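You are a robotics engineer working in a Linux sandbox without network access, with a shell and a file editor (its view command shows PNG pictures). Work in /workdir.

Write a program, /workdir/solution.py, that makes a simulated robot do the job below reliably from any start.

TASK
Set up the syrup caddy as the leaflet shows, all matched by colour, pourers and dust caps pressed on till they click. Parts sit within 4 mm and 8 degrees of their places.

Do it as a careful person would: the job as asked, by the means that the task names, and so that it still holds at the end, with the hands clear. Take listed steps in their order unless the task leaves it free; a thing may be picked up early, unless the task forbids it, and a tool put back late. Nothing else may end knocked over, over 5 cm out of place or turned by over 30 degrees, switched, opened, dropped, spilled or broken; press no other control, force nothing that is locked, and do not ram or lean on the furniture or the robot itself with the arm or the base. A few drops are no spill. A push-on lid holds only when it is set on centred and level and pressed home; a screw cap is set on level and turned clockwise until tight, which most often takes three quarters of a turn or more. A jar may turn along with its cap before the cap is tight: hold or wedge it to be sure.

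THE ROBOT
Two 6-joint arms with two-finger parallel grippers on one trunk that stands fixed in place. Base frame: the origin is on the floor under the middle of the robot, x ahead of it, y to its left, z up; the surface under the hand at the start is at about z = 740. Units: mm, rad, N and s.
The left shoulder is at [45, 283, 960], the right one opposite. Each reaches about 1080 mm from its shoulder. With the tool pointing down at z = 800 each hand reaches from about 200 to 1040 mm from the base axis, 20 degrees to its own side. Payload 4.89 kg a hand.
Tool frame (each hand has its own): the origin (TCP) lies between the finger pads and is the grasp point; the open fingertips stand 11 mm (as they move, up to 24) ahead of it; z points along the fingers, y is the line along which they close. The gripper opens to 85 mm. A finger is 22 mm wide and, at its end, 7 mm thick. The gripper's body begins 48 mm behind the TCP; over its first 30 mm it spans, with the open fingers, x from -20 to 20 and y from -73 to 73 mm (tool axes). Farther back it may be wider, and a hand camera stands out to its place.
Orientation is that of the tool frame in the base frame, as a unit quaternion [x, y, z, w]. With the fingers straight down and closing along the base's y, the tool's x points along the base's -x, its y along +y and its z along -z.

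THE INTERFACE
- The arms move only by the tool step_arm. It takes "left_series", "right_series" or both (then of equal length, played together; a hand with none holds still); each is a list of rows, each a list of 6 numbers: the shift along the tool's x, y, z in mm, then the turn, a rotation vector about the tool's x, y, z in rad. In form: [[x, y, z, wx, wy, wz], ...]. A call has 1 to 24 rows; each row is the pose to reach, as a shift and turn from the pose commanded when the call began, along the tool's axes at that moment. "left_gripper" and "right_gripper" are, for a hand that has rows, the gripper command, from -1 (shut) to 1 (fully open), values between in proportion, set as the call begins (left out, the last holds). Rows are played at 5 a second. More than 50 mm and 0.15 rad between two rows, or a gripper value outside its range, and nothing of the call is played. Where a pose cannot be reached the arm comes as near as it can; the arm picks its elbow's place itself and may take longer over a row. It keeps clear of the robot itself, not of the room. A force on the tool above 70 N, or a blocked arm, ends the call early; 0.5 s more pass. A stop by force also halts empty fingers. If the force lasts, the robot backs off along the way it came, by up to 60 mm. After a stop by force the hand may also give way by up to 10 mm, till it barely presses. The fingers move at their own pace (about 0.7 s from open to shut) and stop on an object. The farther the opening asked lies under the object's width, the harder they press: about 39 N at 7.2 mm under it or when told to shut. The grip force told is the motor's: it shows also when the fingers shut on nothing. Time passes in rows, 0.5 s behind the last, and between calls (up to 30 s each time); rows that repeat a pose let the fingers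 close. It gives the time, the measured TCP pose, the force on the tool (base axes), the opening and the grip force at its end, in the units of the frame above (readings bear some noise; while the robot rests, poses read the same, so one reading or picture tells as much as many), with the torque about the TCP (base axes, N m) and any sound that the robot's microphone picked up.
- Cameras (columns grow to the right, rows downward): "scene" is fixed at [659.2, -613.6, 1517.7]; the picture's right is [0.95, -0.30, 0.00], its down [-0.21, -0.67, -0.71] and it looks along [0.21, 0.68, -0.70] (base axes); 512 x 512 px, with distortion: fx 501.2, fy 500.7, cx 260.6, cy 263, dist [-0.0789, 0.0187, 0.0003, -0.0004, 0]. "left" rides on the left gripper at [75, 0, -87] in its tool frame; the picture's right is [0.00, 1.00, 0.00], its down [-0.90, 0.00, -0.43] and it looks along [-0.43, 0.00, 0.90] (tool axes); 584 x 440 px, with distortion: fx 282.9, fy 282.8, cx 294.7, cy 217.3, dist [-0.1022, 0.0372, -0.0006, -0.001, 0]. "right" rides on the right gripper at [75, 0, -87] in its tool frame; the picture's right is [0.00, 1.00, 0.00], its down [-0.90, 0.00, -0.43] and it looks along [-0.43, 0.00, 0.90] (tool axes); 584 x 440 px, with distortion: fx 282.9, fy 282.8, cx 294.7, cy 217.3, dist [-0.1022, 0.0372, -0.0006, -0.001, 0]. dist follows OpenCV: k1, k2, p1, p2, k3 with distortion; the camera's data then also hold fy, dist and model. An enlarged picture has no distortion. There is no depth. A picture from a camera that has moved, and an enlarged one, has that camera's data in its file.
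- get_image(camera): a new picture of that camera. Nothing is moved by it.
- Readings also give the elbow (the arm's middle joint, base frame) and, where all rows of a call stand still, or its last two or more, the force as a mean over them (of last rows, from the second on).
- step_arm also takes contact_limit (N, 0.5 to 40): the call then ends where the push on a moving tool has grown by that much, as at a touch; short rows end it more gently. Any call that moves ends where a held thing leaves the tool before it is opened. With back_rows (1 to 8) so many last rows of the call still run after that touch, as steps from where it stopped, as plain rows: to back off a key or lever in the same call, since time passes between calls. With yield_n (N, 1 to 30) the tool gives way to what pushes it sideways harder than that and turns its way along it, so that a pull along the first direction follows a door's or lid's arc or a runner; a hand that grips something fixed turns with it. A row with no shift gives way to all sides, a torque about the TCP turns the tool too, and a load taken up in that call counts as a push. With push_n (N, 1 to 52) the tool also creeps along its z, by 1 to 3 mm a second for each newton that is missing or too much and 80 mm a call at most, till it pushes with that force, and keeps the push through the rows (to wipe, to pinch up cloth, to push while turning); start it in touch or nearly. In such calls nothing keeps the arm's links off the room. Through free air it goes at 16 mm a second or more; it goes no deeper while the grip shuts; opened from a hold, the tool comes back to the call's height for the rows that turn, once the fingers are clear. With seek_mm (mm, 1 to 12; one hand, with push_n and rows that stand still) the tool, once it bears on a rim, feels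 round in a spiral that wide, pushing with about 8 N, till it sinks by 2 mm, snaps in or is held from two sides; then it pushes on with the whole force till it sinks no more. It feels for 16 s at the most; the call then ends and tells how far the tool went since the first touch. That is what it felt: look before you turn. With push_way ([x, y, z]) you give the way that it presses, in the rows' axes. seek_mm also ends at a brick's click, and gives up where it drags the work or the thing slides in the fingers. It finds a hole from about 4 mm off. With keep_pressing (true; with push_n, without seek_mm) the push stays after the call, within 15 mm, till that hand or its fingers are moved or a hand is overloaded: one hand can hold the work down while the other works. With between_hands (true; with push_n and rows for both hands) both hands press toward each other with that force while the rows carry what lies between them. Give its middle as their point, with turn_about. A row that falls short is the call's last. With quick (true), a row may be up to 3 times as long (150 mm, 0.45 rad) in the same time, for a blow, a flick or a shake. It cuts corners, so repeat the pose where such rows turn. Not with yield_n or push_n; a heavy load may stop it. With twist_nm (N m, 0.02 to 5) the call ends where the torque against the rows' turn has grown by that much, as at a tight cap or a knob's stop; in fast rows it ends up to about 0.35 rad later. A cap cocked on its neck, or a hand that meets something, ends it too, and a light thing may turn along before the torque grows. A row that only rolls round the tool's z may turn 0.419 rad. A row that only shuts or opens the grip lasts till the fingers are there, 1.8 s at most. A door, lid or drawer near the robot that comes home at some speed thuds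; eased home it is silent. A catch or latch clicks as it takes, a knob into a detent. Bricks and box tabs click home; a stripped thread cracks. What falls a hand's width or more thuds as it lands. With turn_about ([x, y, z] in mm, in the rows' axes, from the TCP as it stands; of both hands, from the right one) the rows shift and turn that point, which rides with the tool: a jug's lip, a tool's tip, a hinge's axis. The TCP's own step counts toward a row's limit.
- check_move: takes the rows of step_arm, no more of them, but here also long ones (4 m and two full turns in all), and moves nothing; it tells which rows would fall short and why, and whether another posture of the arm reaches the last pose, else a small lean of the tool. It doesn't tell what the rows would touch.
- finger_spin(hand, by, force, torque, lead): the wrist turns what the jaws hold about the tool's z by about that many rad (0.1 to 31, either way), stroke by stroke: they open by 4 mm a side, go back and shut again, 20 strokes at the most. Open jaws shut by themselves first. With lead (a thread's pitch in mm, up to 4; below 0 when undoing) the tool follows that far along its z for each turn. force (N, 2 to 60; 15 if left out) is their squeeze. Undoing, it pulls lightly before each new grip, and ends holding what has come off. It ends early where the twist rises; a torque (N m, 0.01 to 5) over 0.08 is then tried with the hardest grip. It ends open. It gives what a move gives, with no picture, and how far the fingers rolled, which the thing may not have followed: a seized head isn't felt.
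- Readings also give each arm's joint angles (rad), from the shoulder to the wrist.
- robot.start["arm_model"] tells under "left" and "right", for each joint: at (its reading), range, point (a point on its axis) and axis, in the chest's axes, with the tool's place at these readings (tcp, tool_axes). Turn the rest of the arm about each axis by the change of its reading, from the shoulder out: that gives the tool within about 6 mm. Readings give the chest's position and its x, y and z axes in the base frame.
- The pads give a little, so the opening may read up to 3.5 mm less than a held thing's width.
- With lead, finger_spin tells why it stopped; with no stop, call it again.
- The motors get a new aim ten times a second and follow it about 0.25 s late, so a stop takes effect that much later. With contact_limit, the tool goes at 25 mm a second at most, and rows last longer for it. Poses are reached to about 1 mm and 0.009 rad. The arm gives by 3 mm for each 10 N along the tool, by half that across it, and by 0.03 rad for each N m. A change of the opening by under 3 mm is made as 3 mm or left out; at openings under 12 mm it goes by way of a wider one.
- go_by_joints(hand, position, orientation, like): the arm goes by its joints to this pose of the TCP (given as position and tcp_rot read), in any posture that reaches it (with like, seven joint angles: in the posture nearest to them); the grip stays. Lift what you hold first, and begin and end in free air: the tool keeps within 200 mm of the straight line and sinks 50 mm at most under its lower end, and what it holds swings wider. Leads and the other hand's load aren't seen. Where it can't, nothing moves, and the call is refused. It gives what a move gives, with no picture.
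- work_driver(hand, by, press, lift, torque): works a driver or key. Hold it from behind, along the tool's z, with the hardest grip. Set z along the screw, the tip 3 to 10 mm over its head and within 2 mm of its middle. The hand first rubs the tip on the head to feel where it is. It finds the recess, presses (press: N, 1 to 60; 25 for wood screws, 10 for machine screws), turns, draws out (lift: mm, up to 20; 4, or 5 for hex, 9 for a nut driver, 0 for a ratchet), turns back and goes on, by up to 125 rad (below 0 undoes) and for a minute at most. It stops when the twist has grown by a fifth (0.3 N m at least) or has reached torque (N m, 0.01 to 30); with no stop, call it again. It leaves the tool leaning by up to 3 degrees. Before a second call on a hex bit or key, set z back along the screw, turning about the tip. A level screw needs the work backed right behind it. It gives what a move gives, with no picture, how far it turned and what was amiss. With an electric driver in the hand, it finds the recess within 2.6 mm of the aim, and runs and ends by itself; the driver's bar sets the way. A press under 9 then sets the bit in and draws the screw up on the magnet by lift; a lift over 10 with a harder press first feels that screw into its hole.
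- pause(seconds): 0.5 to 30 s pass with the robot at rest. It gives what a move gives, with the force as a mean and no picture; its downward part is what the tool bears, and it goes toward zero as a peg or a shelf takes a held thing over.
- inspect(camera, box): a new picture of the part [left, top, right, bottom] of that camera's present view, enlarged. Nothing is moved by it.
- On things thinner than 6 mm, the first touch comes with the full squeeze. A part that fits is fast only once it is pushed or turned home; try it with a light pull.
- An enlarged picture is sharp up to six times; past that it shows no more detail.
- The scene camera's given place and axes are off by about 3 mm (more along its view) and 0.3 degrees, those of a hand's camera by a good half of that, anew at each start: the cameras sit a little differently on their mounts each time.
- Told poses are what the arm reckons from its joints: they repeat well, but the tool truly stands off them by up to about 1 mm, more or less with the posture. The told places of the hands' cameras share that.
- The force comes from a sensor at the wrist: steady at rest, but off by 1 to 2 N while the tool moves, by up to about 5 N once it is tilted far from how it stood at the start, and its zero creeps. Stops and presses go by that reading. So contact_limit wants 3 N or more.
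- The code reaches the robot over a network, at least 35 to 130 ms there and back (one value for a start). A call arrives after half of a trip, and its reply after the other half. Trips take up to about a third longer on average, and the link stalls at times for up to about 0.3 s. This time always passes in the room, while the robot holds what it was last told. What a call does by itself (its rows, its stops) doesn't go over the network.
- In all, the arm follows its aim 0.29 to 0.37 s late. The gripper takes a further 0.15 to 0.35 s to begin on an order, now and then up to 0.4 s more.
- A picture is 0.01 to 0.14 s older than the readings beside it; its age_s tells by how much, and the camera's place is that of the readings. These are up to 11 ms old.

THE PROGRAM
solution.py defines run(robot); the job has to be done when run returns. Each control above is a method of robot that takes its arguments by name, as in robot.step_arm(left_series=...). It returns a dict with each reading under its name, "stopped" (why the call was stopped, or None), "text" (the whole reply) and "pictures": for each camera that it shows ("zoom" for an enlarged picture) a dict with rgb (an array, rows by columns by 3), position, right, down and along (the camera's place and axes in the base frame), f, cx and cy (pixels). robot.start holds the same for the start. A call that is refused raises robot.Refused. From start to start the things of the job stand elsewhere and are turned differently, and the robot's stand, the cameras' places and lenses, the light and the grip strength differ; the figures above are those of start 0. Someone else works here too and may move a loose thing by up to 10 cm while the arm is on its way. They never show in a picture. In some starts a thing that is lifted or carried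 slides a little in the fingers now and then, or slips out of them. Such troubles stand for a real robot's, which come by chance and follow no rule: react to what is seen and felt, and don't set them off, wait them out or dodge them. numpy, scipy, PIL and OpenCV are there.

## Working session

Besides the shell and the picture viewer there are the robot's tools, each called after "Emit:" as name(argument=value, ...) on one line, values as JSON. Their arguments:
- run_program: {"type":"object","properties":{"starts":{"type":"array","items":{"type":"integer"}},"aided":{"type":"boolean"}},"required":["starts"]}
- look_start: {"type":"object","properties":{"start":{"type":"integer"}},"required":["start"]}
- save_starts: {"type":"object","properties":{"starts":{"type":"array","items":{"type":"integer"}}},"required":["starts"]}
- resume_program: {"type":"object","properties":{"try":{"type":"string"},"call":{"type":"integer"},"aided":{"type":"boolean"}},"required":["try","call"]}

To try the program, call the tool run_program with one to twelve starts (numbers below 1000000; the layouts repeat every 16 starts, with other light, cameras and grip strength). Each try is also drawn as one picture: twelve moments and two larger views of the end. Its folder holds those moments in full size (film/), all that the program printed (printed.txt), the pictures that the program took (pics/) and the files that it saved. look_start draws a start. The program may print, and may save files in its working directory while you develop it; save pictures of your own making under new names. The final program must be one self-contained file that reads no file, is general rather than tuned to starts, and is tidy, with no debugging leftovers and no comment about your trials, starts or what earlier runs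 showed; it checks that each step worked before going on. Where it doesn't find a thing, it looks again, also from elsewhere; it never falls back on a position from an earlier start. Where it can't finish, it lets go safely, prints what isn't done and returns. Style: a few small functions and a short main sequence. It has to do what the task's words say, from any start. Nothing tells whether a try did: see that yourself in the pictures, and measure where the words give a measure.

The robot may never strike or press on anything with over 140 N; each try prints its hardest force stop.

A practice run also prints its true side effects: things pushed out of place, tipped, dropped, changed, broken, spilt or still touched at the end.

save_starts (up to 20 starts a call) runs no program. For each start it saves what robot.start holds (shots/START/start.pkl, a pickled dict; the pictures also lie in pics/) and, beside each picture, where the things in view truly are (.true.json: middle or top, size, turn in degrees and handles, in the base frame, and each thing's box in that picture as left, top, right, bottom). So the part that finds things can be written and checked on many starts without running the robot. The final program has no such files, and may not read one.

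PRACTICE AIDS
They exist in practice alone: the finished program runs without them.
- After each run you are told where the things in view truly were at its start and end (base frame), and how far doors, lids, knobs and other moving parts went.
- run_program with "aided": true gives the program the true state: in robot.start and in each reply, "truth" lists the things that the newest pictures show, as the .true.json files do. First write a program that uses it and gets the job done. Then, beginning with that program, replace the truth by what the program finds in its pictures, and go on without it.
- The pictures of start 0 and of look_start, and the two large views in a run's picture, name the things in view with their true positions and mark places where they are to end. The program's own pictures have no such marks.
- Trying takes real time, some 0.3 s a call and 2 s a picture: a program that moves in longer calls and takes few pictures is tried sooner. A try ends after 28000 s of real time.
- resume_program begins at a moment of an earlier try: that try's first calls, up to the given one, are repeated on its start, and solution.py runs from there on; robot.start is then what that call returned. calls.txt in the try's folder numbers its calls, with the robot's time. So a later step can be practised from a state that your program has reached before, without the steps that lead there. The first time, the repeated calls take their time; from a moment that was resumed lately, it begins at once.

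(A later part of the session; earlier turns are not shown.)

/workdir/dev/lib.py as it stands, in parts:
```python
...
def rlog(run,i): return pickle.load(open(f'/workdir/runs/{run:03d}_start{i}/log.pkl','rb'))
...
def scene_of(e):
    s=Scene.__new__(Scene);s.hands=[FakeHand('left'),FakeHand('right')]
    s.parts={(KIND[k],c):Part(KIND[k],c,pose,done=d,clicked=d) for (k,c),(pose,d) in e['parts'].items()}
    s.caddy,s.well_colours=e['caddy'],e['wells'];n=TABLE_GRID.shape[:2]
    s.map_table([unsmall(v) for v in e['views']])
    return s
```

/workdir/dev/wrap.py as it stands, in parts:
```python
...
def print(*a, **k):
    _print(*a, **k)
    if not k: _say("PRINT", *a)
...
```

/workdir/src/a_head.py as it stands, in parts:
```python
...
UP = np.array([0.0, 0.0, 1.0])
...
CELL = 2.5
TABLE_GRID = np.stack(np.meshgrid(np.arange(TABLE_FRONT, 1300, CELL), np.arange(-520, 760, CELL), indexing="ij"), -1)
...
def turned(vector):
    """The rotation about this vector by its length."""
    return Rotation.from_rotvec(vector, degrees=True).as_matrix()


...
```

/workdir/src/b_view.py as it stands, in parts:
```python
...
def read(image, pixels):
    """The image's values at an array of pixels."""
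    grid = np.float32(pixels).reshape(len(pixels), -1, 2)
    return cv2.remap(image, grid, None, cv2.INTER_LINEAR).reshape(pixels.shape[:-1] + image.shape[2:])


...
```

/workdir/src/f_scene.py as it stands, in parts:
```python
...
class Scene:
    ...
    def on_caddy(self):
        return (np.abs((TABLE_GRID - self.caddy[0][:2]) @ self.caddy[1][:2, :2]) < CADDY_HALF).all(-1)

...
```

```bash
cd /workdir && cat src/f_scene.py src/g_job.py
```

```text
# ---------------------------------------------------------------- what is where

MOST_STEPS = 12


class Scene:
    """The two hands, and what they have seen of the things on the table."""

    def __init__(self, robot):
        self.hands = [Hand(robot, "left"), Hand(robot, "right")]
        self.parts = {(kind, colour): Part(kind, colour) for kind in (BOTTLE, CAP, POURER) for colour in COLOURS}
        self.caddy = self.well_colours = self.leaflet = self.rack = None

    def base_of(self, part):
        """The part that this one goes on."""
        return None if part.kind is BOTTLE else self.parts[KINDS[KINDS.index(part.kind) - 1], part.colour]

    def seat_of(self, part):
        """Where the part's foot belongs."""
        if part.kind is BOTTLE:
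            return placed(self.caddy, np.array([WELL_X, WELL_ROW[self.well_colours.index(part.colour)], -WELL_DEPTH]))
        return self.base_of(part).pose[0] + part.kind.seat * UP

    def is_at_seat(self, part):
        return is_upright(part.pose) and np.linalg.norm(part.pose[0] - self.seat_of(part)) < 5

    def others(self, part):
        """The standing or lying parts but for this one."""
        return [other for other in self.parts.values() if other.pose and other is not part]

    def on_caddy(self):
        return (np.abs((TABLE_GRID - self.caddy[0][:2]) @ self.caddy[1][:2, :2]) < CADDY_HALF).all(-1)

    def obstacles(self, part=None, seating=False):
        """What the hand has to keep clear of; when seating, that is not the part's own bottle, nor the rack under it."""
        heights = np.float32(np.maximum(self.leaflet, RACK_TOP * self.rack))
        if seating and is_upright(part.pose):
            heights[self.rack] = 0
        heights[self.on_caddy()] = TABLE + CADDY_HEIGHT
        for other in self.others(part):
            if not (seating and other.done and other.colour == part.colour):
                for h in np.linspace(0, other.kind.height, 25):
                    middle, radius = placed(other.pose, h * UP), other.kind.radius_at(h)
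                    disc = cell_of(middle[:2] + DISC * radius)
                    heights[disc] = np.maximum(heights[disc], middle[2] + radius * np.hypot(*other.pose[1][:2, 2]) + 2)
        return Obstacles(heights)

    def zoom_on(self, hand, part, pose):
        """An enlarged view of a part at this pose, without what is in front of it."""
        def distance(kind, pose):
            return np.linalg.norm(placed(pose, kind.waist * UP) - view.p)

        view = hand.zoom(placed(pose, part.kind.rings))
        things = [(other.kind, other.pose) for other in self.others(part)]
        things += [(hand.part.kind, hand.load_pose)] if hand.part else []
        return view.without([solid for thing in things if distance(*thing) < distance(part.kind, pose)
                             for solid in solids_of(*thing)])

    def without_others(self, views, part=None):
        solids = [solid for other in self.others(part) for solid in solids_of(other.kind, other.pose)]
        return [view.without(solids) for view in views]

    def use(self, hand):
        """Parks the other hand to make room for this one."""
        for other in self.hands:
            if other is not hand:
                other.travel(other.own(PARKED))
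        return hand

    def look_round(self, lookout):
        for hand in sorted(self.hands, key=lambda hand: hand.side * hand.posture[1]):
            hand.travel(hand.own(lookout), WIDE_OPEN)
        return [hand.look() for hand in self.hands]

    def calibrate(self, lookout):
        """Finds the caddy, measures by it how each hand's camera sits on its mount, and reads the colour tags."""
        self.caddy, share = find_caddy(self.look_round(lookout))
        if share < BORNE_OUT:
            raise Setback("the caddy isn't in sight")
        for hand in self.hands:
            hand.mount = np.zeros(6)
        all_views = []
        for hand, view in [(hand, hand.look()) for hand in self.hands][::-1]:
            self.use(hand)
            views = [view]
            for heading, tilt, distance in ((8, 30, 310), (8, 60, 430), (40, 45, 340)):
                postures = [viewpoint(self.caddy[0], hand.side * (heading - less), tilt, distance, 12) for less in (0, 15)]
                for posture in [posture for posture in postures if arm_ease(hand.side, posture) > 0.3][:1]:
                    hand.travel(posture)
                    views.append(hand.look())
            hand.mount, self.caddy, share = fit_mount(views, self.caddy)
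            if share < 0.7:
                raise Setback("the views of the caddy don't agree")
            all_views += views
        self.well_colours = read_tags(all_views, self.caddy)

    def survey(self):
        """Looks whether things are still where they were and finds those that aren't, from elsewhere if need be."""
        for lookout, least_share in zip(2 * LOOKOUTS, (0.5, 0.5, 0.45, 0.35)):
            views = self.look_round(lookout)
            self.track_caddy(views)
            if lookout is LOOKOUTS[0]:
                self.map_table(views)
            tags = placed(self.caddy, box((TAG_X - 9, TAG_X + 9), (-150, 150), [0]))
            views = [view.without([tags]) for view in views]
            for part in self.others(None):
                if likeness(self.without_others(views, part), part, part.pose, 0.6) < (0.2 if part.done else 0.4):
                    part.pose, part.done = None, False
            for part in [part for part in self.parts.values() if part.steps < MOST_STEPS] * 2:
                part.pose = part.pose or self.find(views, part, least_share)
            if all(part.pose or part.steps >= MOST_STEPS for part in self.parts.values()):
                return

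    def track_caddy(self, views):
        views = self.without_others(views)
        caddy, share = fit_pose(views, caddy_edges, self.caddy, (5, 5, 0, 0, 0, 2), (6, 3, 1.5))
        if share < 0.7:
            caddy, share = max((caddy, share), find_caddy(views), key=lambda fit: fit[1])
        if share > 0.5:
            for part in self.others(None):
                if part.done:
                    part.pose = placed(caddy, (part.pose[0] - self.caddy[0]) @ self.caddy[1]), part.pose[1]
            self.caddy = caddy

    def map_table(self, views):
        views = [view.without([placed(self.caddy, 1.05 * CADDY_BODY)]) for view in views]
        paper = footprint([from_above(view, view.white, TABLE) for view in views])
        beech = [from_above(view, view.mask(*BEECH) * (1 - view.colours["yellow"]), RACK_TOP) for view in views]
        self.rack = np.any([footprint([seen]) for seen in beech], 0)
        self.leaflet = leaning_back(paper & (cv2.dilate(np.uint8(self.rack), np.ones((13, 13))) == 0))

    def find(self, views, part, least_share):
        """A part's pose, guessed from its colour and borne out by its outline in enlarged pictures, or None."""
        views = self.without_others(views, part)
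        on_table = np.pad(self.leaflet[1:-1, 1:-1] == 0, 1) & ~self.on_caddy()
        guesses = guess_poses(views, part, dict(zip(GROUNDS, (on_table, self.rack, self.on_caddy()))))
        if part.kind is BOTTLE or self.base_of(part).done:
            seated = self.seat_of(part), np.eye(3)
            guesses.append((likeness(views, part, seated) + 0.2, seated))
        best, best_share = None, least_share
        for merit, guess in sorted(guesses, key=lambda guess: -guess[0])[:5]:
            if merit > 0.3 and best_share < 0.65:
                clarity = [np.prod(overlap(view, part, guess)) * view.scale(guess[0]) for view in views]
                least = max(clarity) * (1 if is_upright(guess) else 0.4)
                zooms = [self.zoom_on(hand, part, guess) for hand, clear in zip(self.hands, clarity) if clear >= least]
                pose, share = fit_stance(zooms, part.kind, guess)
                if share > best_share:
                    best, best_share = pose, share
        return best

    def label_turn(self, bottle):
        """By how much a standing bottle has to turn for its label to face the way of the tags."""
        front = heading_of(self.caddy[1][:, 0])
        obstacles, views, label = self.obstacles(), [], None
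        for hand, aside in product(self.hands, (45, 30, 65, 10, -10)):
            posture = viewpoint(bottle.pose[0] + 56 * UP, front + hand.side * aside, 50, 340, 22)
            if obstacles.ease(hand.side, posture, hand_points(WIDE_OPEN)) > 0.3:
                self.use(hand).travel(posture, WIDE_OPEN)
                view = self.zoom_on(hand, bottle, bottle.pose)
                pose, share = fit_part([view], BOTTLE, bottle.pose, (5, 5, 0.3, 0, 0, 0), (6, 2, 1))
                if share < BORNE_OUT:
                    bottle.pose = None
                    raise Setback("it isn't where it was seen")
                bottle.pose = pose
                views.append(view)
                label, doubt = read_label(views, pose)
                if doubt < 3.5:
                    break
        if label is None:
            raise Setback("its label can't be looked at")
        return wrap(front + 180 - label)


# ---------------------------------------------------------------- handling the parts

LABEL_TOLERANCE = 3.0
PRESS_FORCES = (24, 34, 44, 52)
HAND_OVER_SPOT = np.array([790.0, -30.0])


def pick_up(scene, part, move):
    """Goes over the part, measures it closely, comes down and grips it."""
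    hand, kind = scene.use(move.hand), part.kind
    expected, part.pose = part.pose, None
    hover = kind.height - kind.grip + 18 if is_upright(expected) else 60
    hand.travel(raised(move.pick, hover), move.opening)
    pose, share = fit_stance([scene.zoom_on(hand, part, expected)], kind, expected)
    if share < BORNE_OUT:
        raise Setback("it isn't where it was seen")
    if pose[1][:, 2] @ expected[1][:, 2] < 0.97:
        part.pose = pose
        raise Setback("it doesn't lie as it seemed to")
    turn = heading_of((pose[1] @ expected[1].T)[:, 0])
    offset = turned(turn * UP) @ (move.pick[:3] - placed(expected, kind.waist * UP))
    posture = np.r_[placed(pose, kind.waist * UP) + offset, move.pick[3] + turn, move.pick[4]]
    hand.follow([raised(posture, hover - 8)])
    if hand.lower(posture) > 4:
        raise Setback("the fingers met something on their way down")
    hand.set_fingers(0)
    p, R = hand.pose
    if hand.width < 8 or is_upright(pose) and abs(hand.width + 1 - kind.width) > 4:
        hand.set_fingers(move.opening)
        raise Setback("the fingers didn't close on it")
    hand.part, hand.held, hand.held_width, hand.heard = part, ((pose[0] - p) @ R, R.T @ pose[1]), hand.width, ""


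def straighten(hand):
    """Measures how the held part sits in the fingers; gives the tilt at which it stands upright."""
    kind, (p, R) = hand.part.kind, hand.load_pose
    view = hand.zoom(placed((p, R), kind.rings))
    axes = turned(hand.posture[3] * UP)
    fits = []
    for swing, slide in product((0, -3, 3, -7, 7, -12, 12), (0, 5, 10)):
        leaning = turned(swing * axes[:, 1]) @ R
        guess = p + (kind.grip + 10) * (R - leaning)[:, 2] + slide * hand.pose[1][:, 2], leaning
        fits.append(fit_part([view], kind, guess, (5, 3, 4, 0.3, 3, 0), (5, 2, 1, 0.5, 0.3), axes))
        if fits[-1][1] > 0.72:
            break
    (p, R), share = max(fits, key=lambda fit: fit[1])
    if share > BORNE_OUT:
        hand.held = (p - hand.pose[0]) @ hand.pose[1], hand.pose[1].T @ R
    forward, _, up = hand.load_pose[1][:, 2] @ axes
    return hand.posture[4] + np.clip(np.degrees(np.arctan2(forward, up)), -15, 15)


def set_down(scene, hand, place):
    """Carries the held part to a free place on the table and leaves it there."""
    part = hand.part
    hand.follow(plan_route(hand, place, scene.obstacles(part)), CARRY_PACE + 1)
    if is_upright(hand.load_pose):
        spot = np.r_[placed(hand.load_pose, part.kind.waist * UP)[:2], TABLE]
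        tilt = straighten(hand)
        place = posture_for(part.kind, hand.held, spot, place[3], tilt)
        hand.follow([raised(place, 8)], CARRY_PACE)
    hand.lower(raised(place, -2))
    hand.let_go()


def measure_seat(scene, hand):
    """Where the held part's foot belongs, as this hand's camera sees it now."""
    base = scene.base_of(hand.part)
    if base:
        pose, share = fit_part([scene.zoom_on(hand, base, base.pose)], base.kind, base.pose, (5, 5, 0, 0, 0, 0), (6, 2, 1, 0.5))
    else:
        views = [hand.look(), hand.zoom(scene.seat_of(hand.part) + box((-60, 60), (-60, 60), [WELL_DEPTH]))]
        views = [view.without(solids_of(BOTTLE, hand.load_pose)) for view in scene.without_others(views)]
        pose, share = fit_pose(views, caddy_edges, scene.caddy, (5, 5, 0, 0, 0, 1), (6, 2, 1, 0.7))
    if share < BORNE_OUT:
        raise Setback("its seat isn't where it was seen")
    if base:
        base.pose = pose
    else:
        scene.caddy = pose
    return scene.seat_of(hand.part)


def insert(scene, hand, place):
    """Carries the held part to its seat and lowers it in, looking again each time that it meets the rim."""
    kind, hand.part.clicked = hand.part.kind, False
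    back = -85 * unit(level(place[3]) + scene.caddy[1][:, 0])
    look = raised(place, kind.entry + 14) + np.r_[back, 0, 0]
    hand.follow([*plan_route(hand, look, scene.obstacles(hand.part)), look], CARRY_PACE + 1)
    for attempt in range(3):
        tilt = straighten(hand)
        place = posture_for(kind, hand.held, measure_seat(scene, hand), place[3], tilt)
        hand.follow([raised(place, kind.entry + 14)], CARRY_PACE)
        hand.follow([raised(place, kind.entry + 8)])
        hand.follow([raised(place, kind.entry + 4)])
        if hand.lower(raised(place, -1.5)) > kind.entry / 2 and attempt:
            hand.press(9, seek_mm=4)
        if hand.posture[2] - place[2] < kind.entry / 2:
            return
        hand.follow([raised(place, kind.entry + 14)] * 2 + [look], CARRY_PACE)
    raise Setback("it doesn't go into its seat")


def press_home(scene, hand):
    """Presses the held part down till it clicks, lets go and looks that it has stayed there."""
    part = hand.part
    for force in PRESS_FORCES:
        hand.press(force)
        if "snap" in hand.heard:
            part.clicked = True
            break
    hand.press(2)
    hand.let_go()
    hand.follow([raised(hand.posture, part.kind.height - part.kind.grip + 18)], CARRY_PACE)
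    seated = scene.seat_of(part), np.eye(3)
    (p, R), share = fit_stance([scene.zoom_on(hand, part, seated)], part.kind, seated)
    if share < BORNE_OUT:
        raise Setback("it isn't on its seat")
    part.pose, part.done = (np.r_[p[:2], seated[0][2]], R), part.clicked
    if not part.done:
        raise Setback("it didn't click")


def turn_in_well(hand, heading):
    foot, start = hand.load_pose[0], hand.posture
    hand.follow([posture_for(BOTTLE, hand.held, foot + 2 * UP, step, start[4]) for step in np.linspace(start[3], heading, 8)])
    hand.lower(raised(hand.posture, -3))


def make_room(scene, part):
    """Stands a fallen part up; where that can't be done at once, lays it on an open spot, its top toward the robot."""
    obstacles = scene.obstacles(part)
    spots = [obstacles.free_spot((700, np.clip(part.pose[0][1], -limit, limit))) for limit in (300, 50)]
    turn = None if lean_of(part.pose) > 160 else wrap(180 - heading_of(part.pose[1][:, 2]))
    moves = []
    for stand, spot in product((True, False), spots):
        moves.append(plan_move(scene.hands, part, spot, obstacles, None if stand else turn, stand))
        if moves[-1].ease > 0.15:
            break
    return max(moves, key=lambda move: move.ease)


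def advance(scene, part):
    """Takes the next step that brings a part toward its place."""
    if not part.pose:
        raise Setback("it can't be found")
    turn = scene.label_turn(part) if part.kind is BOTTLE and is_upright(part.pose) else None
    in_seat = scene.is_at_seat(part)
    if in_seat and (part.clicked or turn is not None and abs(turn) < LABEL_TOLERANCE):
        part.done = True
        return
    to_seat = is_upright(part.pose)
    if to_seat:
        obstacles = scene.obstacles(part, seating=True)
        move = plan_move(scene.hands, part, scene.seat_of(part), obstacles, turn)
        if move.ease < 0.3 and not in_seat and np.linalg.norm(part.pose[0][:2] - HAND_OVER_SPOT) > 100:
            spot = scene.obstacles(part).free_spot(HAND_OVER_SPOT)
            move, to_seat = plan_move(scene.hands, part, spot, obstacles), False
    else:
        move = make_room(scene, part)
    if move.ease < 0:
        raise Setback("no hand can get at it")
    hand = move.hand
    pick_up(scene, part, move)
    if not to_seat:
        return set_down(scene, hand, move.place)
    if not in_seat:
        insert(scene, hand, move.place)
    if part.kind is not BOTTLE:
        return press_home(scene, hand)
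    if in_seat:
        turn_in_well(hand, move.place[3])
    hand.let_go()
    part.pose = scene.seat_of(part), np.eye(3)
    part.done = abs(scene.label_turn(part)) < LABEL_TOLERANCE and scene.is_at_seat(part)


def free_hand(scene, hand):
    """Leaves the hand empty after a setback: what it holds goes down gently, on a free spot if it is still held well."""
    if hand.part:
        obstacles, points = scene.obstacles(hand.part), hand_points(hand.width + FINGER_ROOM)
        spot = obstacles.free_spot(hand.pose[0][:2] - (60, 0))
        places = [posture_for(hand.part.kind, hand.held, spot, heading, hand.posture[4]) for heading in hand.side * HEADINGS]
        with suppress(Setback):
            set_down(scene, hand, max(places, key=lambda place: obstacles.ease(hand.side, place, points)))
    if hand.held_width is not None:
        hand.part = None
        if hand.width > 3:
            with suppress(Setback):
                hand.lower(raised(hand.posture, TABLE - hand.posture[2]))
        hand.let_go()


def next_part(scene):
    """Bottles come before pourers and pourers before caps; among them, the one nearest to the caddy."""
    def rank(part):
        return KINDS.index(part.kind), part.setbacks, np.linalg.norm(part.pose[0] - scene.caddy[0]) if part.pose else np.inf

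    return min((part for part in scene.parts.values()
                if not part.done and part.steps < MOST_STEPS and (part.kind is BOTTLE or scene.base_of(part).done)),
               key=rank, default=None)


def get_ready(scene):
    for hand in scene.hands:
        if abs(hand.posture[1]) > PARKED[1]:
            hand.follow([np.r_[hand.posture[0], hand.side * 250, PARKED[2], hand.posture[3:]]])
    for lookout in LOOKOUTS[:1] + LOOKOUTS:
        try:
            return scene.calibrate(lookout)
        except Setback as setback:
            print(setback)
    raise Setback("the caddy wasn't found")


def run(robot):
    scene = Scene(robot)
    try:
        get_ready(scene)
        scene.survey()
        while part := next_part(scene):
            part.steps += 1
            try:
                advance(scene, part)
            except (Setback, robot.Refused) as setback:
                print(f"{part}: {setback}")
                part.setbacks += 1
                for hand in scene.hands:
                    free_hand(scene, hand)
            with suppress(Setback, robot.Refused):
                scene.survey()
    except (Setback, robot.Refused) as setback:
        print(setback)
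    left = [str(part) for part in scene.parts.values() if not part.done]
    print("Not done: " + ", ".join(left) if left else "The caddy is set up.")
```

```bash
cd /workdir && cat dev/build.sh dev/wrap.py dev/xdrop.py dev/lib.py dev/t24.py dev/t25.py dev/dr.py; ls runs | tail -20
```

```text
#!/bin/bash
cd /workdir; cat src/*.py "$@" > solution.py; python3 -m py_compile solution.py && wc -l solution.py


# ================================================================ development wrapper
import re, time as _time, pickle as _pickle, traceback as _tb
np.set_printoptions(precision=1, suppress=True, linewidth=200)
_T, _LOG, _N, _MOST = {}, [], [0, 0.0], [900]
_NAMES = {"bottle": "syrup bottle", "pourer": "pourer", "dust cap": "dust cap"}
_out, _calls = open("dev.txt", "w"), open("moves.txt", "w")
def _say(*a):
    print(f"[{_N[0]} t={_N[1]:.0f}]", *a, file=_out, flush=True)
_print = print
def print(*a, **k):
    _print(*a, **k)
    if not k: _say("PRINT", *a)
def _note(r):
    if _N[0] > _MOST[0]: raise RuntimeError("too many calls")
    t = r.get("truth", [])
    for x in (t.get("things", []) if isinstance(t, dict) else t): _T[x["name"]] = x
    _N[1] = r.get("time", _N[1])
class _Robot:
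    def __init__(s, robot):
        s._r = robot; s.start = dict(robot.start); s.Refused = robot.Refused; _note(robot.start)
        if "arm_model" not in s.start or "left" not in s.start["pictures"] or "right" not in s.start["pictures"]:
            replies = [robot.get_image(camera=c) for c in ("left", "right")]
            s.start = dict(replies[0], **{k: v for k, v in robot.start.items() if k not in replies[0]}); s.start["pictures"] = {c: r["pictures"][c] for c, r in zip(("left", "right"), replies)}
    def __getattr__(s, name):
        def call(**k):
            r = getattr(s._r, name)(**k); _N[0] += 1; _note(r)
            if r.get("stopped") or r.get("heard"): _say("   ", name, "stopped:", r.get("stopped"), "heard:", r.get("heard"))
            if name == "step_arm" and "out of reach" in r["text"]: _say("    TEXT", re.findall(".*out of reach.*", r["text"]))
            if name == "step_arm":
                h = "left" if "left_series" in k else "right"
                _print(_N[0], f"t={_N[1]:.1f}", h, len(k[h + "_series"]), {a: np.round(b, 2).tolist() for a, b in k.items() if "series" not in a}, np.round(k[h + "_series"][-1][:3], 1).tolist(), "->", r[h + "_position"], "F", r[h + "_ft_force"], "w", r[h + "_grip_width"], r.get("heard") or "", file=_calls, flush=True)
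            return r
        return call
def _err(part, pose):
    t = _T.get(part.colour + " " + _NAMES[part.kind.name])
    if pose is None: return "None"
    c = placed(pose, part.kind.height / 2 * UP)
    return f"{c} lean {lean_of(pose):.1f}" + (f" err {c - t['centre']} yaw {t.get('yaw')}" if t else "")
def _wrap(owner, name, after=None, before=None):
    f = owner[name] if isinstance(owner, dict) else getattr(owner, name)
    def g(*a, **k):
        if before: _say(name, before(*a, **k))
        t = _time.process_time(); r = f(*a, **k)
        if after: _say(name, after(r, *a, **k), f"({_time.process_time() - t:.1f}s)")
        return r
    owner.__setitem__(name, g) if isinstance(owner, dict) else setattr(owner, name, g)
_G = globals()
_wrap(_G, "find_caddy", lambda r, *a: f"{r[0][0]} {heading_of(r[0][1][:, 0]):.2f} share {r[1]:.2f}")
_wrap(_G, "fit_mount", lambda r, *a: f"{np.round(r[0], 2).tolist()} {r[1][0]} {heading_of(r[1][1][:, 0]):.2f} share {r[2]:.2f} true {_T.get('marble syrup caddy', {}).get('centre')} {_T.get('marble syrup caddy', {}).get('yaw')}")
_wrap(_G, "read_tags", lambda r, *a: r)
_wrap(_G, "read_label", lambda r, *a: f"{r[0]:.1f} doubt {r[1]:.1f}")
_wrap(Scene, "find", lambda r, s, v, part, least: f"{part} {_err(part, r)}")
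_wrap(Scene, "survey", lambda r, s: "")
_wrap(Scene, "label_turn", lambda r, s, b: f"{b} {r:.1f} {_err(b, b.pose)} caddy {_T.get('marble syrup caddy', {}).get('yaw')}")
_wrap(_G, "plan_move", lambda r, h, part, spot, *a, **k: f"{part} to {spot} ease {r.ease:.2f} {r.hand and r.hand.name} {r.pick} {r.place}")
_wrap(_G, "plan_route", lambda r, *a: f"{len(r)} rows, z {r[:, 2].min():.0f}..{r[:, 2].max():.0f}")
_wrap(_G, "pick_up", lambda r, s, part, m: f"{part} w {m.hand.width} {_err(part, m.hand.load_pose)}")
_wrap(_G, "straighten", lambda r, h: f"{r:.2f} from {h.posture[4]:.2f} {_err(h.part, h.load_pose)}")
_wrap(_G, "measure_seat", lambda r, s, h: f"{r}")
_wrap(Hand, "lower", lambda r, h, q: f"left {r:.1f}")
_wrap(Hand, "press", lambda r, h, f, **k: f"{f} {k} z {h.pose[0]}")
_wrap(_G, "advance", lambda r, s, part: f"{part} done {part.done} {_err(part, part.pose)}", lambda s, part: f"---- {part}")
for _n in ("set_down", "insert", "press_home", "turn_in_well", "free_hand"): _wrap(_G, _n, before=lambda *a: "")
_fit_pose, _fit_stance, _quiet = fit_pose, fit_stance, [0]
def _small(v):
    return dict(p=v.p, R=v.R, lens=v.lens, dist=v.dist, jpg=cv2.imencode(".jpg", np.uint8(v.rgb), [1, 95])[1], free=cv2.imencode(".png", np.uint8(v.free))[1])
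def fit_part(views, kind, pose, spread, reaches, axes=np.eye(3)):
    r = fit_pose(views, lambda eye: part_edges(kind, eye), pose, spread, reaches, kind.waist, axes)
    if not _quiet[0]:
        _say(f"   fit#{len(_LOG)} {kind.name} moved {r[0][0] - pose[0]} lean {lean_of(r[0]):.1f} share {r[1]:.2f}")
        _LOG.append(dict(tag="fit", call=_N[0], view=_small(views[0]), kind=kind.name, guess=pose, fit=r, T=dict(_T)))
    return r
def fit_stance(views, kind, guess):
    _quiet[0] = 1; r = _fit_stance(views, kind, guess); _quiet[0] = 0
    _say(f"   stance#{len(_LOG)} {kind.name} moved {r[0][0] - guess[0]} lean {lean_of(r[0]):.1f} share {r[1]:.2f}")
    _LOG.append(dict(tag="stance", call=_N[0], view=_small(views[0]), views=[_small(v) for v in views[1:]], kind=kind.name, guess=guess, fit=r, T=dict(_T)))
    return r
_map_table = Scene.map_table
_likeness = likeness
def likeness(views, part, pose, unseen=0.0):
    r = _likeness(views, part, pose, unseen)
    if unseen and r < 0.45: _say(f"   likeness {part} done {part.done} {r:.2f} {_err(part, pose)}")
    return r
def _map(s, views):
    _map_table(s, views)
    _LOG.append(dict(tag="map", call=_N[0], views=[_small(v) for v in views], caddy=s.caddy, T=dict(_T),
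                     parts={(p.kind.name, p.colour): (p.pose, p.done) for p in s.parts.values()}, wells=s.well_colours))
Scene.map_table = _map
_run = run
def run(robot):
    try:
        _run(_Robot(robot))
    except Exception:
        _print(_tb.format_exc()); _say(_tb.format_exc())
    _say("end, cpu", _time.process_time())
    _pickle.dump(_LOG, open("log.pkl", "wb"))

_follow = Hand.follow
def _f(s, postures, *a, **k):
    q = s.posture
    try: return _follow(s, postures, *a, **k)
    except Setback as e:
        if "DROP" not in str(e): _say("FOLLOW", s.name, "from", q, "to", postures[-1], "ended", s.posture, "ease", arm_ease(s.side, q), arm_ease(s.side, postures[-1]))
        if _STOP: raise RuntimeError
        raise
Hand.follow = _f
_STOP = False

_MOST[0] = 1500
_CHANCE = {"bottle": 0.3, "pourer": 1, "dust cap": 0.3}
_play, _plan, _rng = Hand.play, {}, []
def _p(s, poses, width=None, **o):
    if not _rng: _rng.append(np.random.default_rng(int(abs(s.first_view.rgb.sum())) % 100000))
    if s.part and not o and width is None:
        k = str(s.part)
        if k not in _plan: _plan[k] = int(_rng[0].uniform(1, 9)) if _rng[0].random() < _CHANCE[s.part.kind.name] else 10**9
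        n = _plan[k]; _plan[k] -= len(poses)
        if n < len(poses):
            _plan[k] = 10**9
            if n: _play(s, poses[:n])
            part, s.part = s.part, None
            _say("DROP", part, "from", placed(s.pose, s.held[0]))
            _play(s, [poses[n]] * 4, s.held_width + 20); _play(s, [s.pose] * 6); s.width = 0
            raise Setback("DROPPED")
    return _play(s, poses, width, **o)
Hand.play = _p
import pickle,time,sys,glob
exec(''.join(open(f).read() for f in sorted(glob.glob('/workdir/src/*.py'))))
np.set_printoptions(precision=2,suppress=True,linewidth=220)
def _box(x,y0,y1,z0,z1): return np.array(list(product((-x,x),(y0,y1),(z0,z1))),float)
def _tip(w): return np.sqrt(57.5**2-(w/2-5.5)**2)-33
def cover(e):
    w=e['w']/2;tip=_tip(e['w'])
    B=[_box(12,s*(w+1),s*(w+14),-30,tip+1) for s in(-1,1)]+[_box(15,s*(w+1),s*(w+34),-50,tip-40) for s in(-1,1)]+[_box(21,-75,75,-78,-48)]
    return [e['p']+b@e['R'].T for b in B]
def tcaddy(e):
    t=e['T']['marble syrup caddy'];return np.array(t['centre'])+17*UP,turned((t['yaw']+90)*UP)
M=pickle.load(open('/workdir/dev/mounts.pkl','rb'))
KN={'bottle':(BOTTLE,'syrup bottle'),'pourer':(POURER,'pourer'),'cap':(CAP,'dust cap')}
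def true(e,kind,col):
    K,n=KN[kind];t=e['T'][col+' '+n];return np.array(t['centre'])-K.height/2*UP,t
def nominal(e,K): return e['p']+e['R']@[-11,0,_tip(K.width)]-K.grip*UP
def draw(view,edges,pose,col=(0,255,0),im=None):
    im=np.uint8(view.rgb[:,:,::-1]).copy() if im is None else im
    p,R=pose;rows=edges((view.p-p)@R);P=p+rows[:,:3]@R.T;P=P[view.sees(P)]
    for u,v in view.project(P): cv2.circle(im,(int(round(u*4)),int(round(v*4))),3,col,-1,cv2.LINE_AA,2)
    return im
def sheet(ims,cols,sc=.6,name='a'):
    ims=[cv2.resize(i,(int(584*sc),int(440*sc)),interpolation=cv2.INTER_AREA) for i in ims]
    while len(ims)%cols: ims.append(ims[0]*0)
    cv2.imwrite(f'/workdir/pics/{name}.png',np.vstack([np.hstack(ims[i:i+cols]) for i in range(0,len(ims),cols)]))
def load(i): return pickle.load(open(f'/workdir/runs/{"010" if i<8 else "011"}_start{i}/log.pkl','rb'))
def mk(e,i,key='pic'): return View(e[key],M.get((i,e['side']),np.zeros(6))).without(cover(e))
def unsmall(d):
    v=View.__new__(View);v.p,v.R,v.lens,v.dist=d['p'],d['R'],d['lens'],d['dist']
    v.rgb=np.float32(cv2.imdecode(d['jpg'],1));v.free=np.float32(cv2.imdecode(d['free'],0));return v
def rlog(run,i): return pickle.load(open(f'/workdir/runs/{run:03d}_start{i}/log.pkl','rb'))
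KIND={k.name:k for k in KINDS}
def showfit(e,text=''):
    v=unsmall(e['view']);K=KIND[e['kind']]
    im=np.uint8(v.rgb[:,:,::-1]*(0.55+0.45*v.free[...,None])).copy()
    im=draw(v,lambda eye:part_edges(K,eye),e['fit'][0],im=im)
    cv2.putText(im,f"{text} {e['fit'][1]:.2f}",(5,30),0,1,(255,255,255),2);return im
class FakeHand:
    def __init__(s,name): s.name=name;s.side=1 if name=='left' else -1
def scene_of(e):
    s=Scene.__new__(Scene);s.hands=[FakeHand('left'),FakeHand('right')]
    s.parts={(KIND[k],c):Part(KIND[k],c,pose,done=d,clicked=d) for (k,c),(pose,d) in e['parts'].items()}
    s.caddy,s.well_colours=e['caddy'],e['wells'];n=TABLE_GRID.shape[:2]
    s.map_table([unsmall(v) for v in e['views']])
    return s
exec(open('/workdir/dev/lib.py').read())
ims=[]
for a in sys.argv[1:]:
    r,rest=a.split('/');s,i=rest.split('#');e=rlog(int(r),int(s))[int(i)];t=time.time()
    e['fit']=fit_stance([unsmall(v) for v in [e['view']]+e.get('views',[])],KIND[e['kind']],e['guess'])
    print(a,placed(e['fit'][0],KIND[e['kind']].height/2*UP),lean_of(e['fit'][0]),e['fit'][1],time.time()-t);ims.append(showfit(e,a))
sheet(ims,min(len(ims),4),.6)
exec(open('/workdir/dev/lib.py').read())
L=[e for e in rlog(23,40) if e['tag']=='map'];s=scene_of(L[5])
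print(make_room(s,s.parts[BOTTLE,'red']))
import sys,re,glob
for f in sorted(glob.glob(f'/workdir/runs/{int(sys.argv[1]):03d}_start{sys.argv[2] if len(sys.argv)>2 else "*"}/dev.txt')):
    print('==',f.split('/')[-2]);S={};order=[];cur=None
    for l in open(f):
        n=l[1:].split()[0] if l[0]=='[' else ''
        m=re.search(r'DROP (the .*) from \[(.*)\]',l)
        if m: S[m[1]]=[f'{n}: drop@'+','.join(f'{float(a):.0f}' for a in m[2].split())];order.append(m[1]);continue
        m=re.search(r'advance ---- (.*)',l)
        if m: cur=m[1]
        m=re.search(r'find (the \w+ (?:bottle|pourer|dust cap)) (None|\[(.*?)\] lean ([\d.]+)(?: err \[(.*?)\])?)',l)
        if m and int(n)>60:
            if m[1] not in S: S[m[1]]=[f'{n}: (moved)'];order.append(m[1])
            t='None' if m[2]=='None' else ','.join(f'{float(a):.0f}' for a in m[3].split())+f'/{float(m[4]):.0f}'+(' ERR'+str([round(float(a)) for a in m[5].split()]) if m[5] and max(abs(float(a)) for a in m[5].split())>3.5 else '')
            if S[m[1]][-1]!=t: S[m[1]].append(t)
        m=re.search(r'PRINT (the .*?): (.*)',l)
        if m and 'DROPPED' not in l:
            if m[1] not in S: S[m[1]]=[f'{n}:'];order.append(m[1])
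            if f'!{m[2]}' not in S[m[1]][-1]: S[m[1]].append(f'{n}!{m[2]}')
        if re.search(r'\] (set_down|insert) ',l) and cur in S: S[cur].append(l.split()[2][:3])
        if 'FOLLOW' in l and 'DROP' not in prev or 'TEXT' in l or 'Error' in l or ('stopped:' in l and 'stopped: None' not in l and 'changed by as much' not in l): print('   ',l.strip()[:230])
        prev=l
    for k in order:
        if S[k][0].endswith('(moved)') and S[k][2:]==['ins'] and 'purple pourer' in k: continue
        print(' ',k[4:],' > '.join(S[k]))
021_start20
021_start21
021_start23
021_start28
022_start32
022_start33
022_start34
022_start35
023_start34
023_start36
023_start37
023_start38
023_start39
023_start40
024_start41
024_start42
024_start43
024_start44
024_start45
024_start46
```

```bash
cd /workdir && python3 dev/dr.py 24 && cat > dev/t26.py <<'E'
exec(open('/workdir/dev/lib.py').read())
ims=[]
for st in (41,42,43,44,45,46):
    L=[e for e in rlog(24,st) if e['tag']=='map']
    for e in (L[0],L[len(L)//2]):
        s=scene_of(e)
        nm=[k for k in e['T'] if 'rack' in k][0];t=e['T'][nm]
        if e is L[0]: print(st,t)
        im=np.zeros(s.rack.shape+(3,),np.uint8);im[s.rack]=(0,120,200);im[s.leaflet>0]=(200,200,200);im[s.on_caddy()]=(90,90,90)
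        im=cv2.resize(im,None,fx=3,fy=3,interpolation=0)
        h=np.array(t['size'][:2])/2;c=np.array(t['centre'])[:2];Rm=turned(t['yaw']*UP)[:2,:2]
        P=c+(np.array([[1,1],[1,-1],[-1,-1],[-1,1]])*h)@Rm.T
        px=((P-TABLE_GRID[0,0])/CELL*3+1)[:,::-1]
        cv2.polylines(im,[np.int32(px)],True,(0,255,0),1)
        cx=np.int32(px.mean(0));im=np.pad(im,((200,200),(200,200),(0,0)))[cx[1]+200-110:cx[1]+200+110,cx[0]+200-190:cx[0]+200+190]
        ims.append(im[::-1,::-1])
cv2.imwrite('pics/a.png',np.vstack([np.hstack(ims[i:i+4]) for i in range(0,12,4)]))
E
python3 dev/t26.py
```

```text
== 024_start41
  blue bottle 62: drop@864,359,754 > 864,360,799/0 > ins
  red pourer 198: drop@925,-131,772 > 864,-112,754/93 > set > 693,-204,770/0 > ins
  yellow dust cap 207: (moved) > 807,-111,759/0
  yellow pourer 217: drop@912,-186,772 > None > 479!it can't be found > None > 540!it can't be found > None > 654!it can't be found > None > 668!it can't be found > None > 682!it can't be found > None > 696!it can't be found > None > 710!it can't be found > None > 724!it can't be found > None > 738!it can't be found > None > 752!it can't be found > None > 766!it can't be found
  purple pourer 245: drop@923,-249,772 > 927,-250,776/0 ERR[11, -5, -16] > 919,-251,770/0 ERR[3, -6, -22] > 933,-241,770/0 ERR[17, 4, -22] > 917,-260,776/0 ERR[1, -14, -16] > 382!it isn't where it was seen > 927,-250,776/0 ERR[11, -5, -16] > 920,-251,770/0 ERR[4, -6, -22] > 928,-242,776/0 ERR[12, 3, -16] > 919,-251,770/0 ERR[3, -6, -22] > 928,-242,776/0 ERR[12, 2, -16] > 917,-259,776/0 ERR[1, -14, -16] > 508!it isn't where it was seen > 927,-250,776/0 ERR[11, -5, -16] > 918,-250,776/0 ERR[2, -4, -16] > set > 676,90,755/92 > set > 701,82,770/0 > ins
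  blue pourer 274: drop@900,-288,787 > 797,-266,759/65 > set > 699,-266,770/0 > ins
  purple dust cap 800: drop@736,-77,754 > 734,-72,759/0 > ins
== 024_start42
    [426 t=750]     TEXT ['left hand out of reach, approached as far as the arm can: row 16 (row 16: joint 3 at its end (1 is at the shoulder); short by 3.0 mm and 0.122 rad)']
    [426 t=750] FOLLOW left from [ 819.5 -213.2  768.3  181.8  -35.2] to [ 679.3 -182.1  784.8    9.    58.1] ended [ 771.3 -201.3  786.8  124.9   -4.9] ease -19.07434469248751 1
  blue bottle 95: drop@923,361,754 > 913,361,799/0 > ins
  yellow bottle 151: drop@850,434,755 > 835,342,764/91 > set > 693,299,764/92 > set > 699,300,799/0 > ins
  red pourer 288: drop@882,-92,791 > 929,31,755/93 > set > 678,110,755/93 > set > 698,124,770/0 > ins
  yellow pourer 306: drop@878,-150,772 > 887,-139,764/55 > 415!no hand can get at it
  purple pourer 325: drop@903,-223,773 > 822,-220,755/93 > set > 426!the left arm didn't get there > set > 695,-172,760/66 > set > 694,-178,770/0 > ins
  blue pourer 344: drop@889,-243,773 > 728,-380,754/93 > set > 684,-345,756/94 > set > None > 694,-347,770/0 > ins
== 024_start43
  red pourer 181: drop@963,-94,822 > 973,-87,770/0 ERR[18, 3, -22] > 959,-88,776/0 ERR[4, 2, -16] > 292!it isn't where it was seen > 968,-88,776/0 ERR[13, 2, -16] > 477!it isn't where it was seen > 972,-87,770/0 ERR[18, 3, -22] > 492!it isn't where it was seen > 973,-87,770/0 ERR[18, 3, -22] > 508!it isn't where it was seen > 972,-87,770/0 ERR[18, 3, -22] > 524!it isn't where it was seen > 968,-88,776/0 ERR[13, 2, -16] > 540!it isn't where it was seen > 972,-87,770/0 ERR[17, 3, -22] > 555!it isn't where it was seen > 967,-101,776/0 ERR[12, -11, -16] > 570!it isn't where it was seen > 973,-87,770/0 ERR[18, 3, -22] > 586!it isn't where it was seen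 > 968,-88,776/0 ERR[13, 2, -16] > 601!it isn't where it was seen > 973,-87,770/0 ERR[18, 3, -22] > 617!it isn't where it was seen
  yellow pourer 204: drop@940,-136,772 > 856,-114,755/93 > 855,-114,755/93 > 857,-116,756/93 > set > 681,-81,755/92 > set > 694,-76,770/0 > ins
  purple pourer 223: drop@918,-211,773 > 823,-279,755/92 > set > 775,-326,770/0 > ins
  blue pourer 241: drop@915,-246,772 > None > 841,-235,756/93 > set > 684,-269,754/93 > set > 690,-257,770/0 > ins
== 024_start44
    [310 t=532]     step_arm stopped: stopped in row 6 (right hand): the held thing left the tool; the commanded pose is now the measured one heard: None
    [310 t=532] FOLLOW right from [ 919.2 -267.1  782.7  -21.2   39.8] to [809.  102.6 925.3  -9.   40. ] ended [ 907.9 -255.1  815.   -20.6   39.8] ease 1 1
    [438 t=800]     step_arm stopped: stopped in row 11 (left hand): the held thing left the tool; the commanded pose is now the measured one heard: None
    [438 t=800] FOLLOW left from [ 693.2 -275.2  767.7  168.5  -35.1] to [ 686.7 -281.4  784.8    6.    58. ] ended [ 713.1 -189.7  785.2  125.1  -10.2] ease 1 1
  red pourer 201: drop@966,-118,771 > 1147,-95,755/92 > 272!no hand can get at it
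  yellow pourer 219: drop@922,-136,772 > None > 829,-294,754/92 > set > 694,-279,755/93 > set > 700,-284,770/0 > ins
  purple pourer 246: drop@964,-233,758 > 965,-235,776/0 > ins
  blue pourer 263: drop@937,-275,772 > 923,-269,770/0 > ins > 310!it slipped in the fingers > None > 879,-246,755/93 > set > None > 692,-275,755/93 > set > 438!it slipped in the fingers > 867,-353,755/93 > set > None > 693,-298,754/93 > set > 699,-301,770/0 > ins
  yellow dust cap 597: drop@840,-98,754 > 835,-92,759/0 > ins
== 024_start45
    [113 t=172]     step_arm stopped: stopped in row 7 (left hand): the held thing left the tool; the commanded pose is now the measured one heard: None
    [113 t=172] FOLLOW left from [839.6 443.6 867.8  32.6  40. ] to [825.8   0.8 915.3   5.   40. ] ended [824.2 367.7 881.2  28.8  40.4] ease 1 1
    [456 t=871]     step_arm stopped: stopped in row 15 (left hand): the held thing left the tool; the commanded pose is now the measured one heard: None
    [456 t=871] FOLLOW left from [ 677.5 -195.   767.   165.1  -35. ] to [ 679.3 -197.1  785.4    9.    58. ] ended [ 679.1 -196.8  792.1   26.9   47.8] ease 1 1
  purple bottle 62: drop@743,270,755 > 744,271,799/0 > ins
  yellow bottle 113: > 113!it slipped in the fingers > 844,410,799/0 > ins
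  red pourer 218: drop@924,-101,794 > 828,-158,755/93 > 804,-133,755/93 > set > 690,-113,755/94 > set > 691,-103,770/0 > ins
  yellow pourer 236: drop@877,-101,772 > 873,-154,755/94 > 897,-124,755/93 > 295!no hand can get at it
  purple pourer 254: drop@909,-183,776 > 873,-176,756/93 > 359!no hand can get at it > set > 677,-194,756/93 > set > 456!it slipped in the fingers > 686,-196,756/93 > set > 684,-205,756/93 > set > 692,-198,770/0 > ins
  blue pourer 276: drop@901,-237,772 > None > 824,-215,755/93 > set > 679,-253,756/93 > set > 691,-236,770/0 > ins
== 024_start46
  red pourer 178: drop@921,-108,772 > 929,-102,776/0 ERR[10, 2, -16] > 264!it isn't where it was seen > 928,-102,776/0 ERR[10, 1, -16] > ins > 342!it didn't click
  yellow pourer 201: drop@932,-175,758 > 931,-176,776/0 > ins
  purple pourer 218: drop@891,-220,772 > None > 896,-277,755/92 > 301!no hand can get at it
  blue pourer 245: drop@931,-275,783 > 941,-277,776/0 ERR[10, -6, -16] > 307!it isn't where it was seen > 942,-277,776/0 ERR[10, -6, -16] > 353!it isn't where it was seen > 943,-273,776/0 ERR[10, -6, -16] > 390!it isn't where it was seen > 943,-272,776/0 ERR[10, -5, -16] > 406!it isn't where it was seen > 943,-273,776/0 ERR[10, -6, -16] > 424!it isn't where it was seen > 943,-273,776/0 ERR[10, -6, -16] > 443!it isn't where it was seen > 943,-272,776/0 ERR[10, -5, -16] > 461!it isn't where it was seen > 944,-273,776/0 ERR[11, -6, -16] > 479!it isn't where it was seen > 943,-272,776/0 ERR[10, -6, -16] > 497!it isn't where it was seen > 943,-273,776/0 ERR[10, -6, -16] > 515!it isn't where it was seen > 943,-272,776/0 ERR[10, -6, -16] > 533!it isn't where it was seenTraceback (most recent call last):
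  File "/workdir/dev/t26.py", line 7, in <module>
    nm=[k for k in e['T'] if 'rack' in k][0];t=e['T'][nm]
       ~~~~~~~~~~~~~~~~~~~~~~~~~~~~~~~~~~^^^
IndexError: list index out of range
```

View /workdir/pics/a.png

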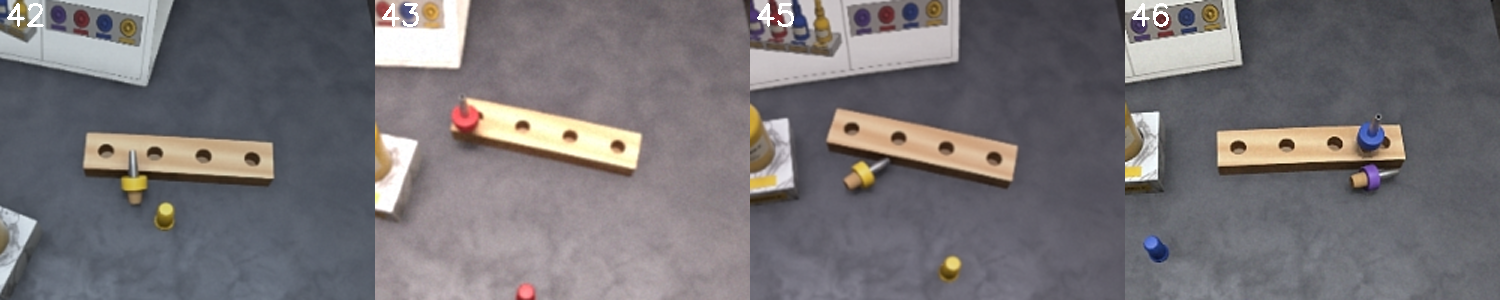

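```bash
cd /workdir && cat > dev/t27.py <<'E'
exec(open('/workdir/dev/lib.py').read())
L=[e for e in rlog(24,42) if e['tag']=='map']
for k,t in L[0]['T'].items(): print(k,t)
E
python3 dev/t27.py; ls shots | head -30; cat shots/0/pics/*scene.true.json | head -c 1500
```

```text
marble syrup caddy {'name': 'marble syrup caddy', 'centre': [852.0, 138.0, 757.0], 'size': [330.0, 92.0, 34.0], 'yaw': -113.0, 'tilt': 0, 'foot_top_z': [740.0, 774.0]}
purple syrup bottle {'name': 'purple syrup bottle', 'centre': [861.0, 359.0, 799.0], 'size': [52.0, 52.0, 118.0], 'yaw': -114.0, 'tilt': 0, 'foot_top_z': [740.0, 858.0]}
red syrup bottle {'name': 'red syrup bottle', 'centre': [990.0, 443.0, 799.0], 'size': [52.0, 52.0, 118.0], 'yaw': -73.0, 'tilt': 0, 'foot_top_z': [740.0, 858.0]}
blue syrup bottle {'name': 'blue syrup bottle', 'centre': [1025.0, 362.0, 799.0], 'size': [52.0, 52.0, 118.0], 'yaw': -72.0, 'tilt': 0, 'foot_top_z': [740.0, 858.0]}
yellow syrup bottle {'name': 'yellow syrup bottle', 'centre': [877.0, 487.0, 799.0], 'size': [52.0, 52.0, 118.0], 'yaw': -53.0, 'tilt': 0, 'foot_top_z': [740.0, 858.0]}
purple pourer {'name': 'purple pourer', 'centre': [917.0, -220.0, 776.0], 'size': [30.0, 30.0, 60.0], 'yaw': -93.0, 'tilt': 0, 'foot_top_z': [746.0, 806.0]}
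purple dust cap {'name': 'purple dust cap', 'centre': [767.0, -85.0, 759.0], 'size': [23.0, 23.0, 38.0], 'yaw': -124.0, 'tilt': 0, 'foot_top_z': [740.0, 778.0]}
red pourer {'name': 'red pourer', 'centre': [924.0, -105.0, 776.0], 'size': [30.0, 30.0, 60.0], 'yaw': -93.0, 'tilt': 0, 'foot_top_z': [746.0, 806.0]}
red dust cap {'name': 'red dust cap', 'centre': [753.0, -260.0, 759.0], 'size': [23.0, 23.0, 38.0], 'yaw': -101.0, 'tilt': 0, 'foot_top_z': [740.0, 778.0]}
blue pourer {'name': 'blue pourer', 'centre': [914.0, -278.0, 776.0], 'size': [30.0, 30.0, 60.0], 'yaw': -93.0, 'tilt': 0, 'foot_top_z': [746.0, 806.0]}
blue dust cap {'name': 'blue dust cap', 'centre': [852.0, -66.0, 759.0], 'size': [23.0, 23.0, 38.0], 'yaw': -72.0, 'tilt': 0, 'foot_top_z': [740.0, 778.0]}
yellow pourer {'name': 'yellow pourer', 'centre': [920.0, -163.0, 776.0], 'size': [30.0, 30.0, 60.0], 'yaw': -93.0, 'tilt': 0, 'foot_top_z': [746.0, 806.0]}
yellow dust cap {'name': 'yellow dust cap', 'centre': [842.0, -174.0, 759.0], 'size': [23.0, 23.0, 38.0], 'yaw': -116.0, 'tilt': 0, 'foot_top_z': [740.0, 778.0]}
beech pourer rest {'name': 'beech pourer rest', 'centre': [919.0, -192.0, 751.0], 'size': [224.0, 48.0, 22.0], 'yaw': -93.0, 'tilt': 0, 'foot_top_z': [740.0, 762.0]}
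0
1
10
11
12
13
14
15
2
3
4
5
6
7
8
9
{"time_s": 0.0, "things": [{"name": "marble syrup caddy", "centre": [872.0, 128.0, 757.0], "size": [330.0, 92.0, 34.0], "yaw": -80.0, "tilt": 0, "foot_top_z": [740.0, 774.0], "box": [203, 207, 312, 327]}, {"name": "purple syrup bottle", "centre": [726.0, 222.0, 799.0], "size": [52.0, 52.0, 118.0], "yaw": -126.0, "tilt": 0, "foot_top_z": [740.0, 858.0], "box": [163, 207, 191, 260]}, {"name": "red syrup bottle", "centre": [960.0, 441.0, 799.0], "size": [52.0, 52.0, 118.0], "yaw": -71.0, "tilt": 0, "foot_top_z": [740.0, 858.0], "box": [241, 138, 261, 184]}, {"name": "blue syrup bottle", "centre": [955.0, 357.0, 799.0], "size": [52.0, 52.0, 118.0], "yaw": -69.0, "tilt": 0, "foot_top_z": [740.0, 858.0], "box": [248, 155, 269, 205]}, {"name": "yellow syrup bottle", "centre": [845.0, 385.0, 799.0], "size": [52.0, 52.0, 118.0], "yaw": -123.0, "tilt": 0, "foot_top_z": [740.0, 858.0], "box": [201, 157, 225, 206]}, {"name": "purple pourer", "centre": [945.0, -251.0, 776.0], "size": [30.0, 30.0, 60.0], "yaw": -92.0, "tilt": 0, "foot_top_z": [746.0, 806.0], "box": [351, 385, 370, 408]}, {"name": "purple dust cap", "centre": [862.0, -165.0, 759.0], "size": [23.0, 23.0, 38.0], "yaw": -123.0, "tilt": 0, "foot_top_z": [740.0, 778.0], "box": [289, 363, 303, 384]}, {"name": "red pourer", "centre": [948.0, -135.0, 776.0], "size": [30.0, 30.0, 60.0], "yaw": -92.0, "tilt": 0, "foot_top_z": [746.0, 806.0], "box": [326, 331, 344, 353]}, {"name": "red dust cap", "centre": [823.0, -281.0, 759.0], "siz
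```

```bash
cd /workdir && sed -i "s/'rack' in k/'rest' in k/" dev/t26.py && python3 dev/t26.py
```

```text
41 {'name': 'beech pourer rest', 'centre': [934.0, -225.0, 751.0], 'size': [224.0, 48.0, 22.0], 'yaw': -101.0, 'tilt': 0, 'foot_top_z': [740.0, 762.0]}
42 {'name': 'beech pourer rest', 'centre': [919.0, -192.0, 751.0], 'size': [224.0, 48.0, 22.0], 'yaw': -93.0, 'tilt': 0, 'foot_top_z': [740.0, 762.0]}
43 {'name': 'beech pourer rest', 'centre': [953.0, -183.0, 751.0], 'size': [224.0, 48.0, 22.0], 'yaw': -103.0, 'tilt': 0, 'foot_top_z': [740.0, 762.0]}
44 {'name': 'beech pourer rest', 'centre': [965.0, -205.0, 751.0], 'size': [224.0, 48.0, 22.0], 'yaw': -91.0, 'tilt': 0, 'foot_top_z': [740.0, 762.0]}
45 {'name': 'beech pourer rest', 'centre': [933.0, -188.0, 751.0], 'size': [224.0, 48.0, 22.0], 'yaw': -103.0, 'tilt': 0, 'foot_top_z': [740.0, 762.0]}
46 {'name': 'beech pourer rest', 'centre': [934.0, -203.0, 751.0], 'size': [224.0, 48.0, 22.0], 'yaw': -87.0, 'tilt': 0, 'foot_top_z': [740.0, 762.0]}
```

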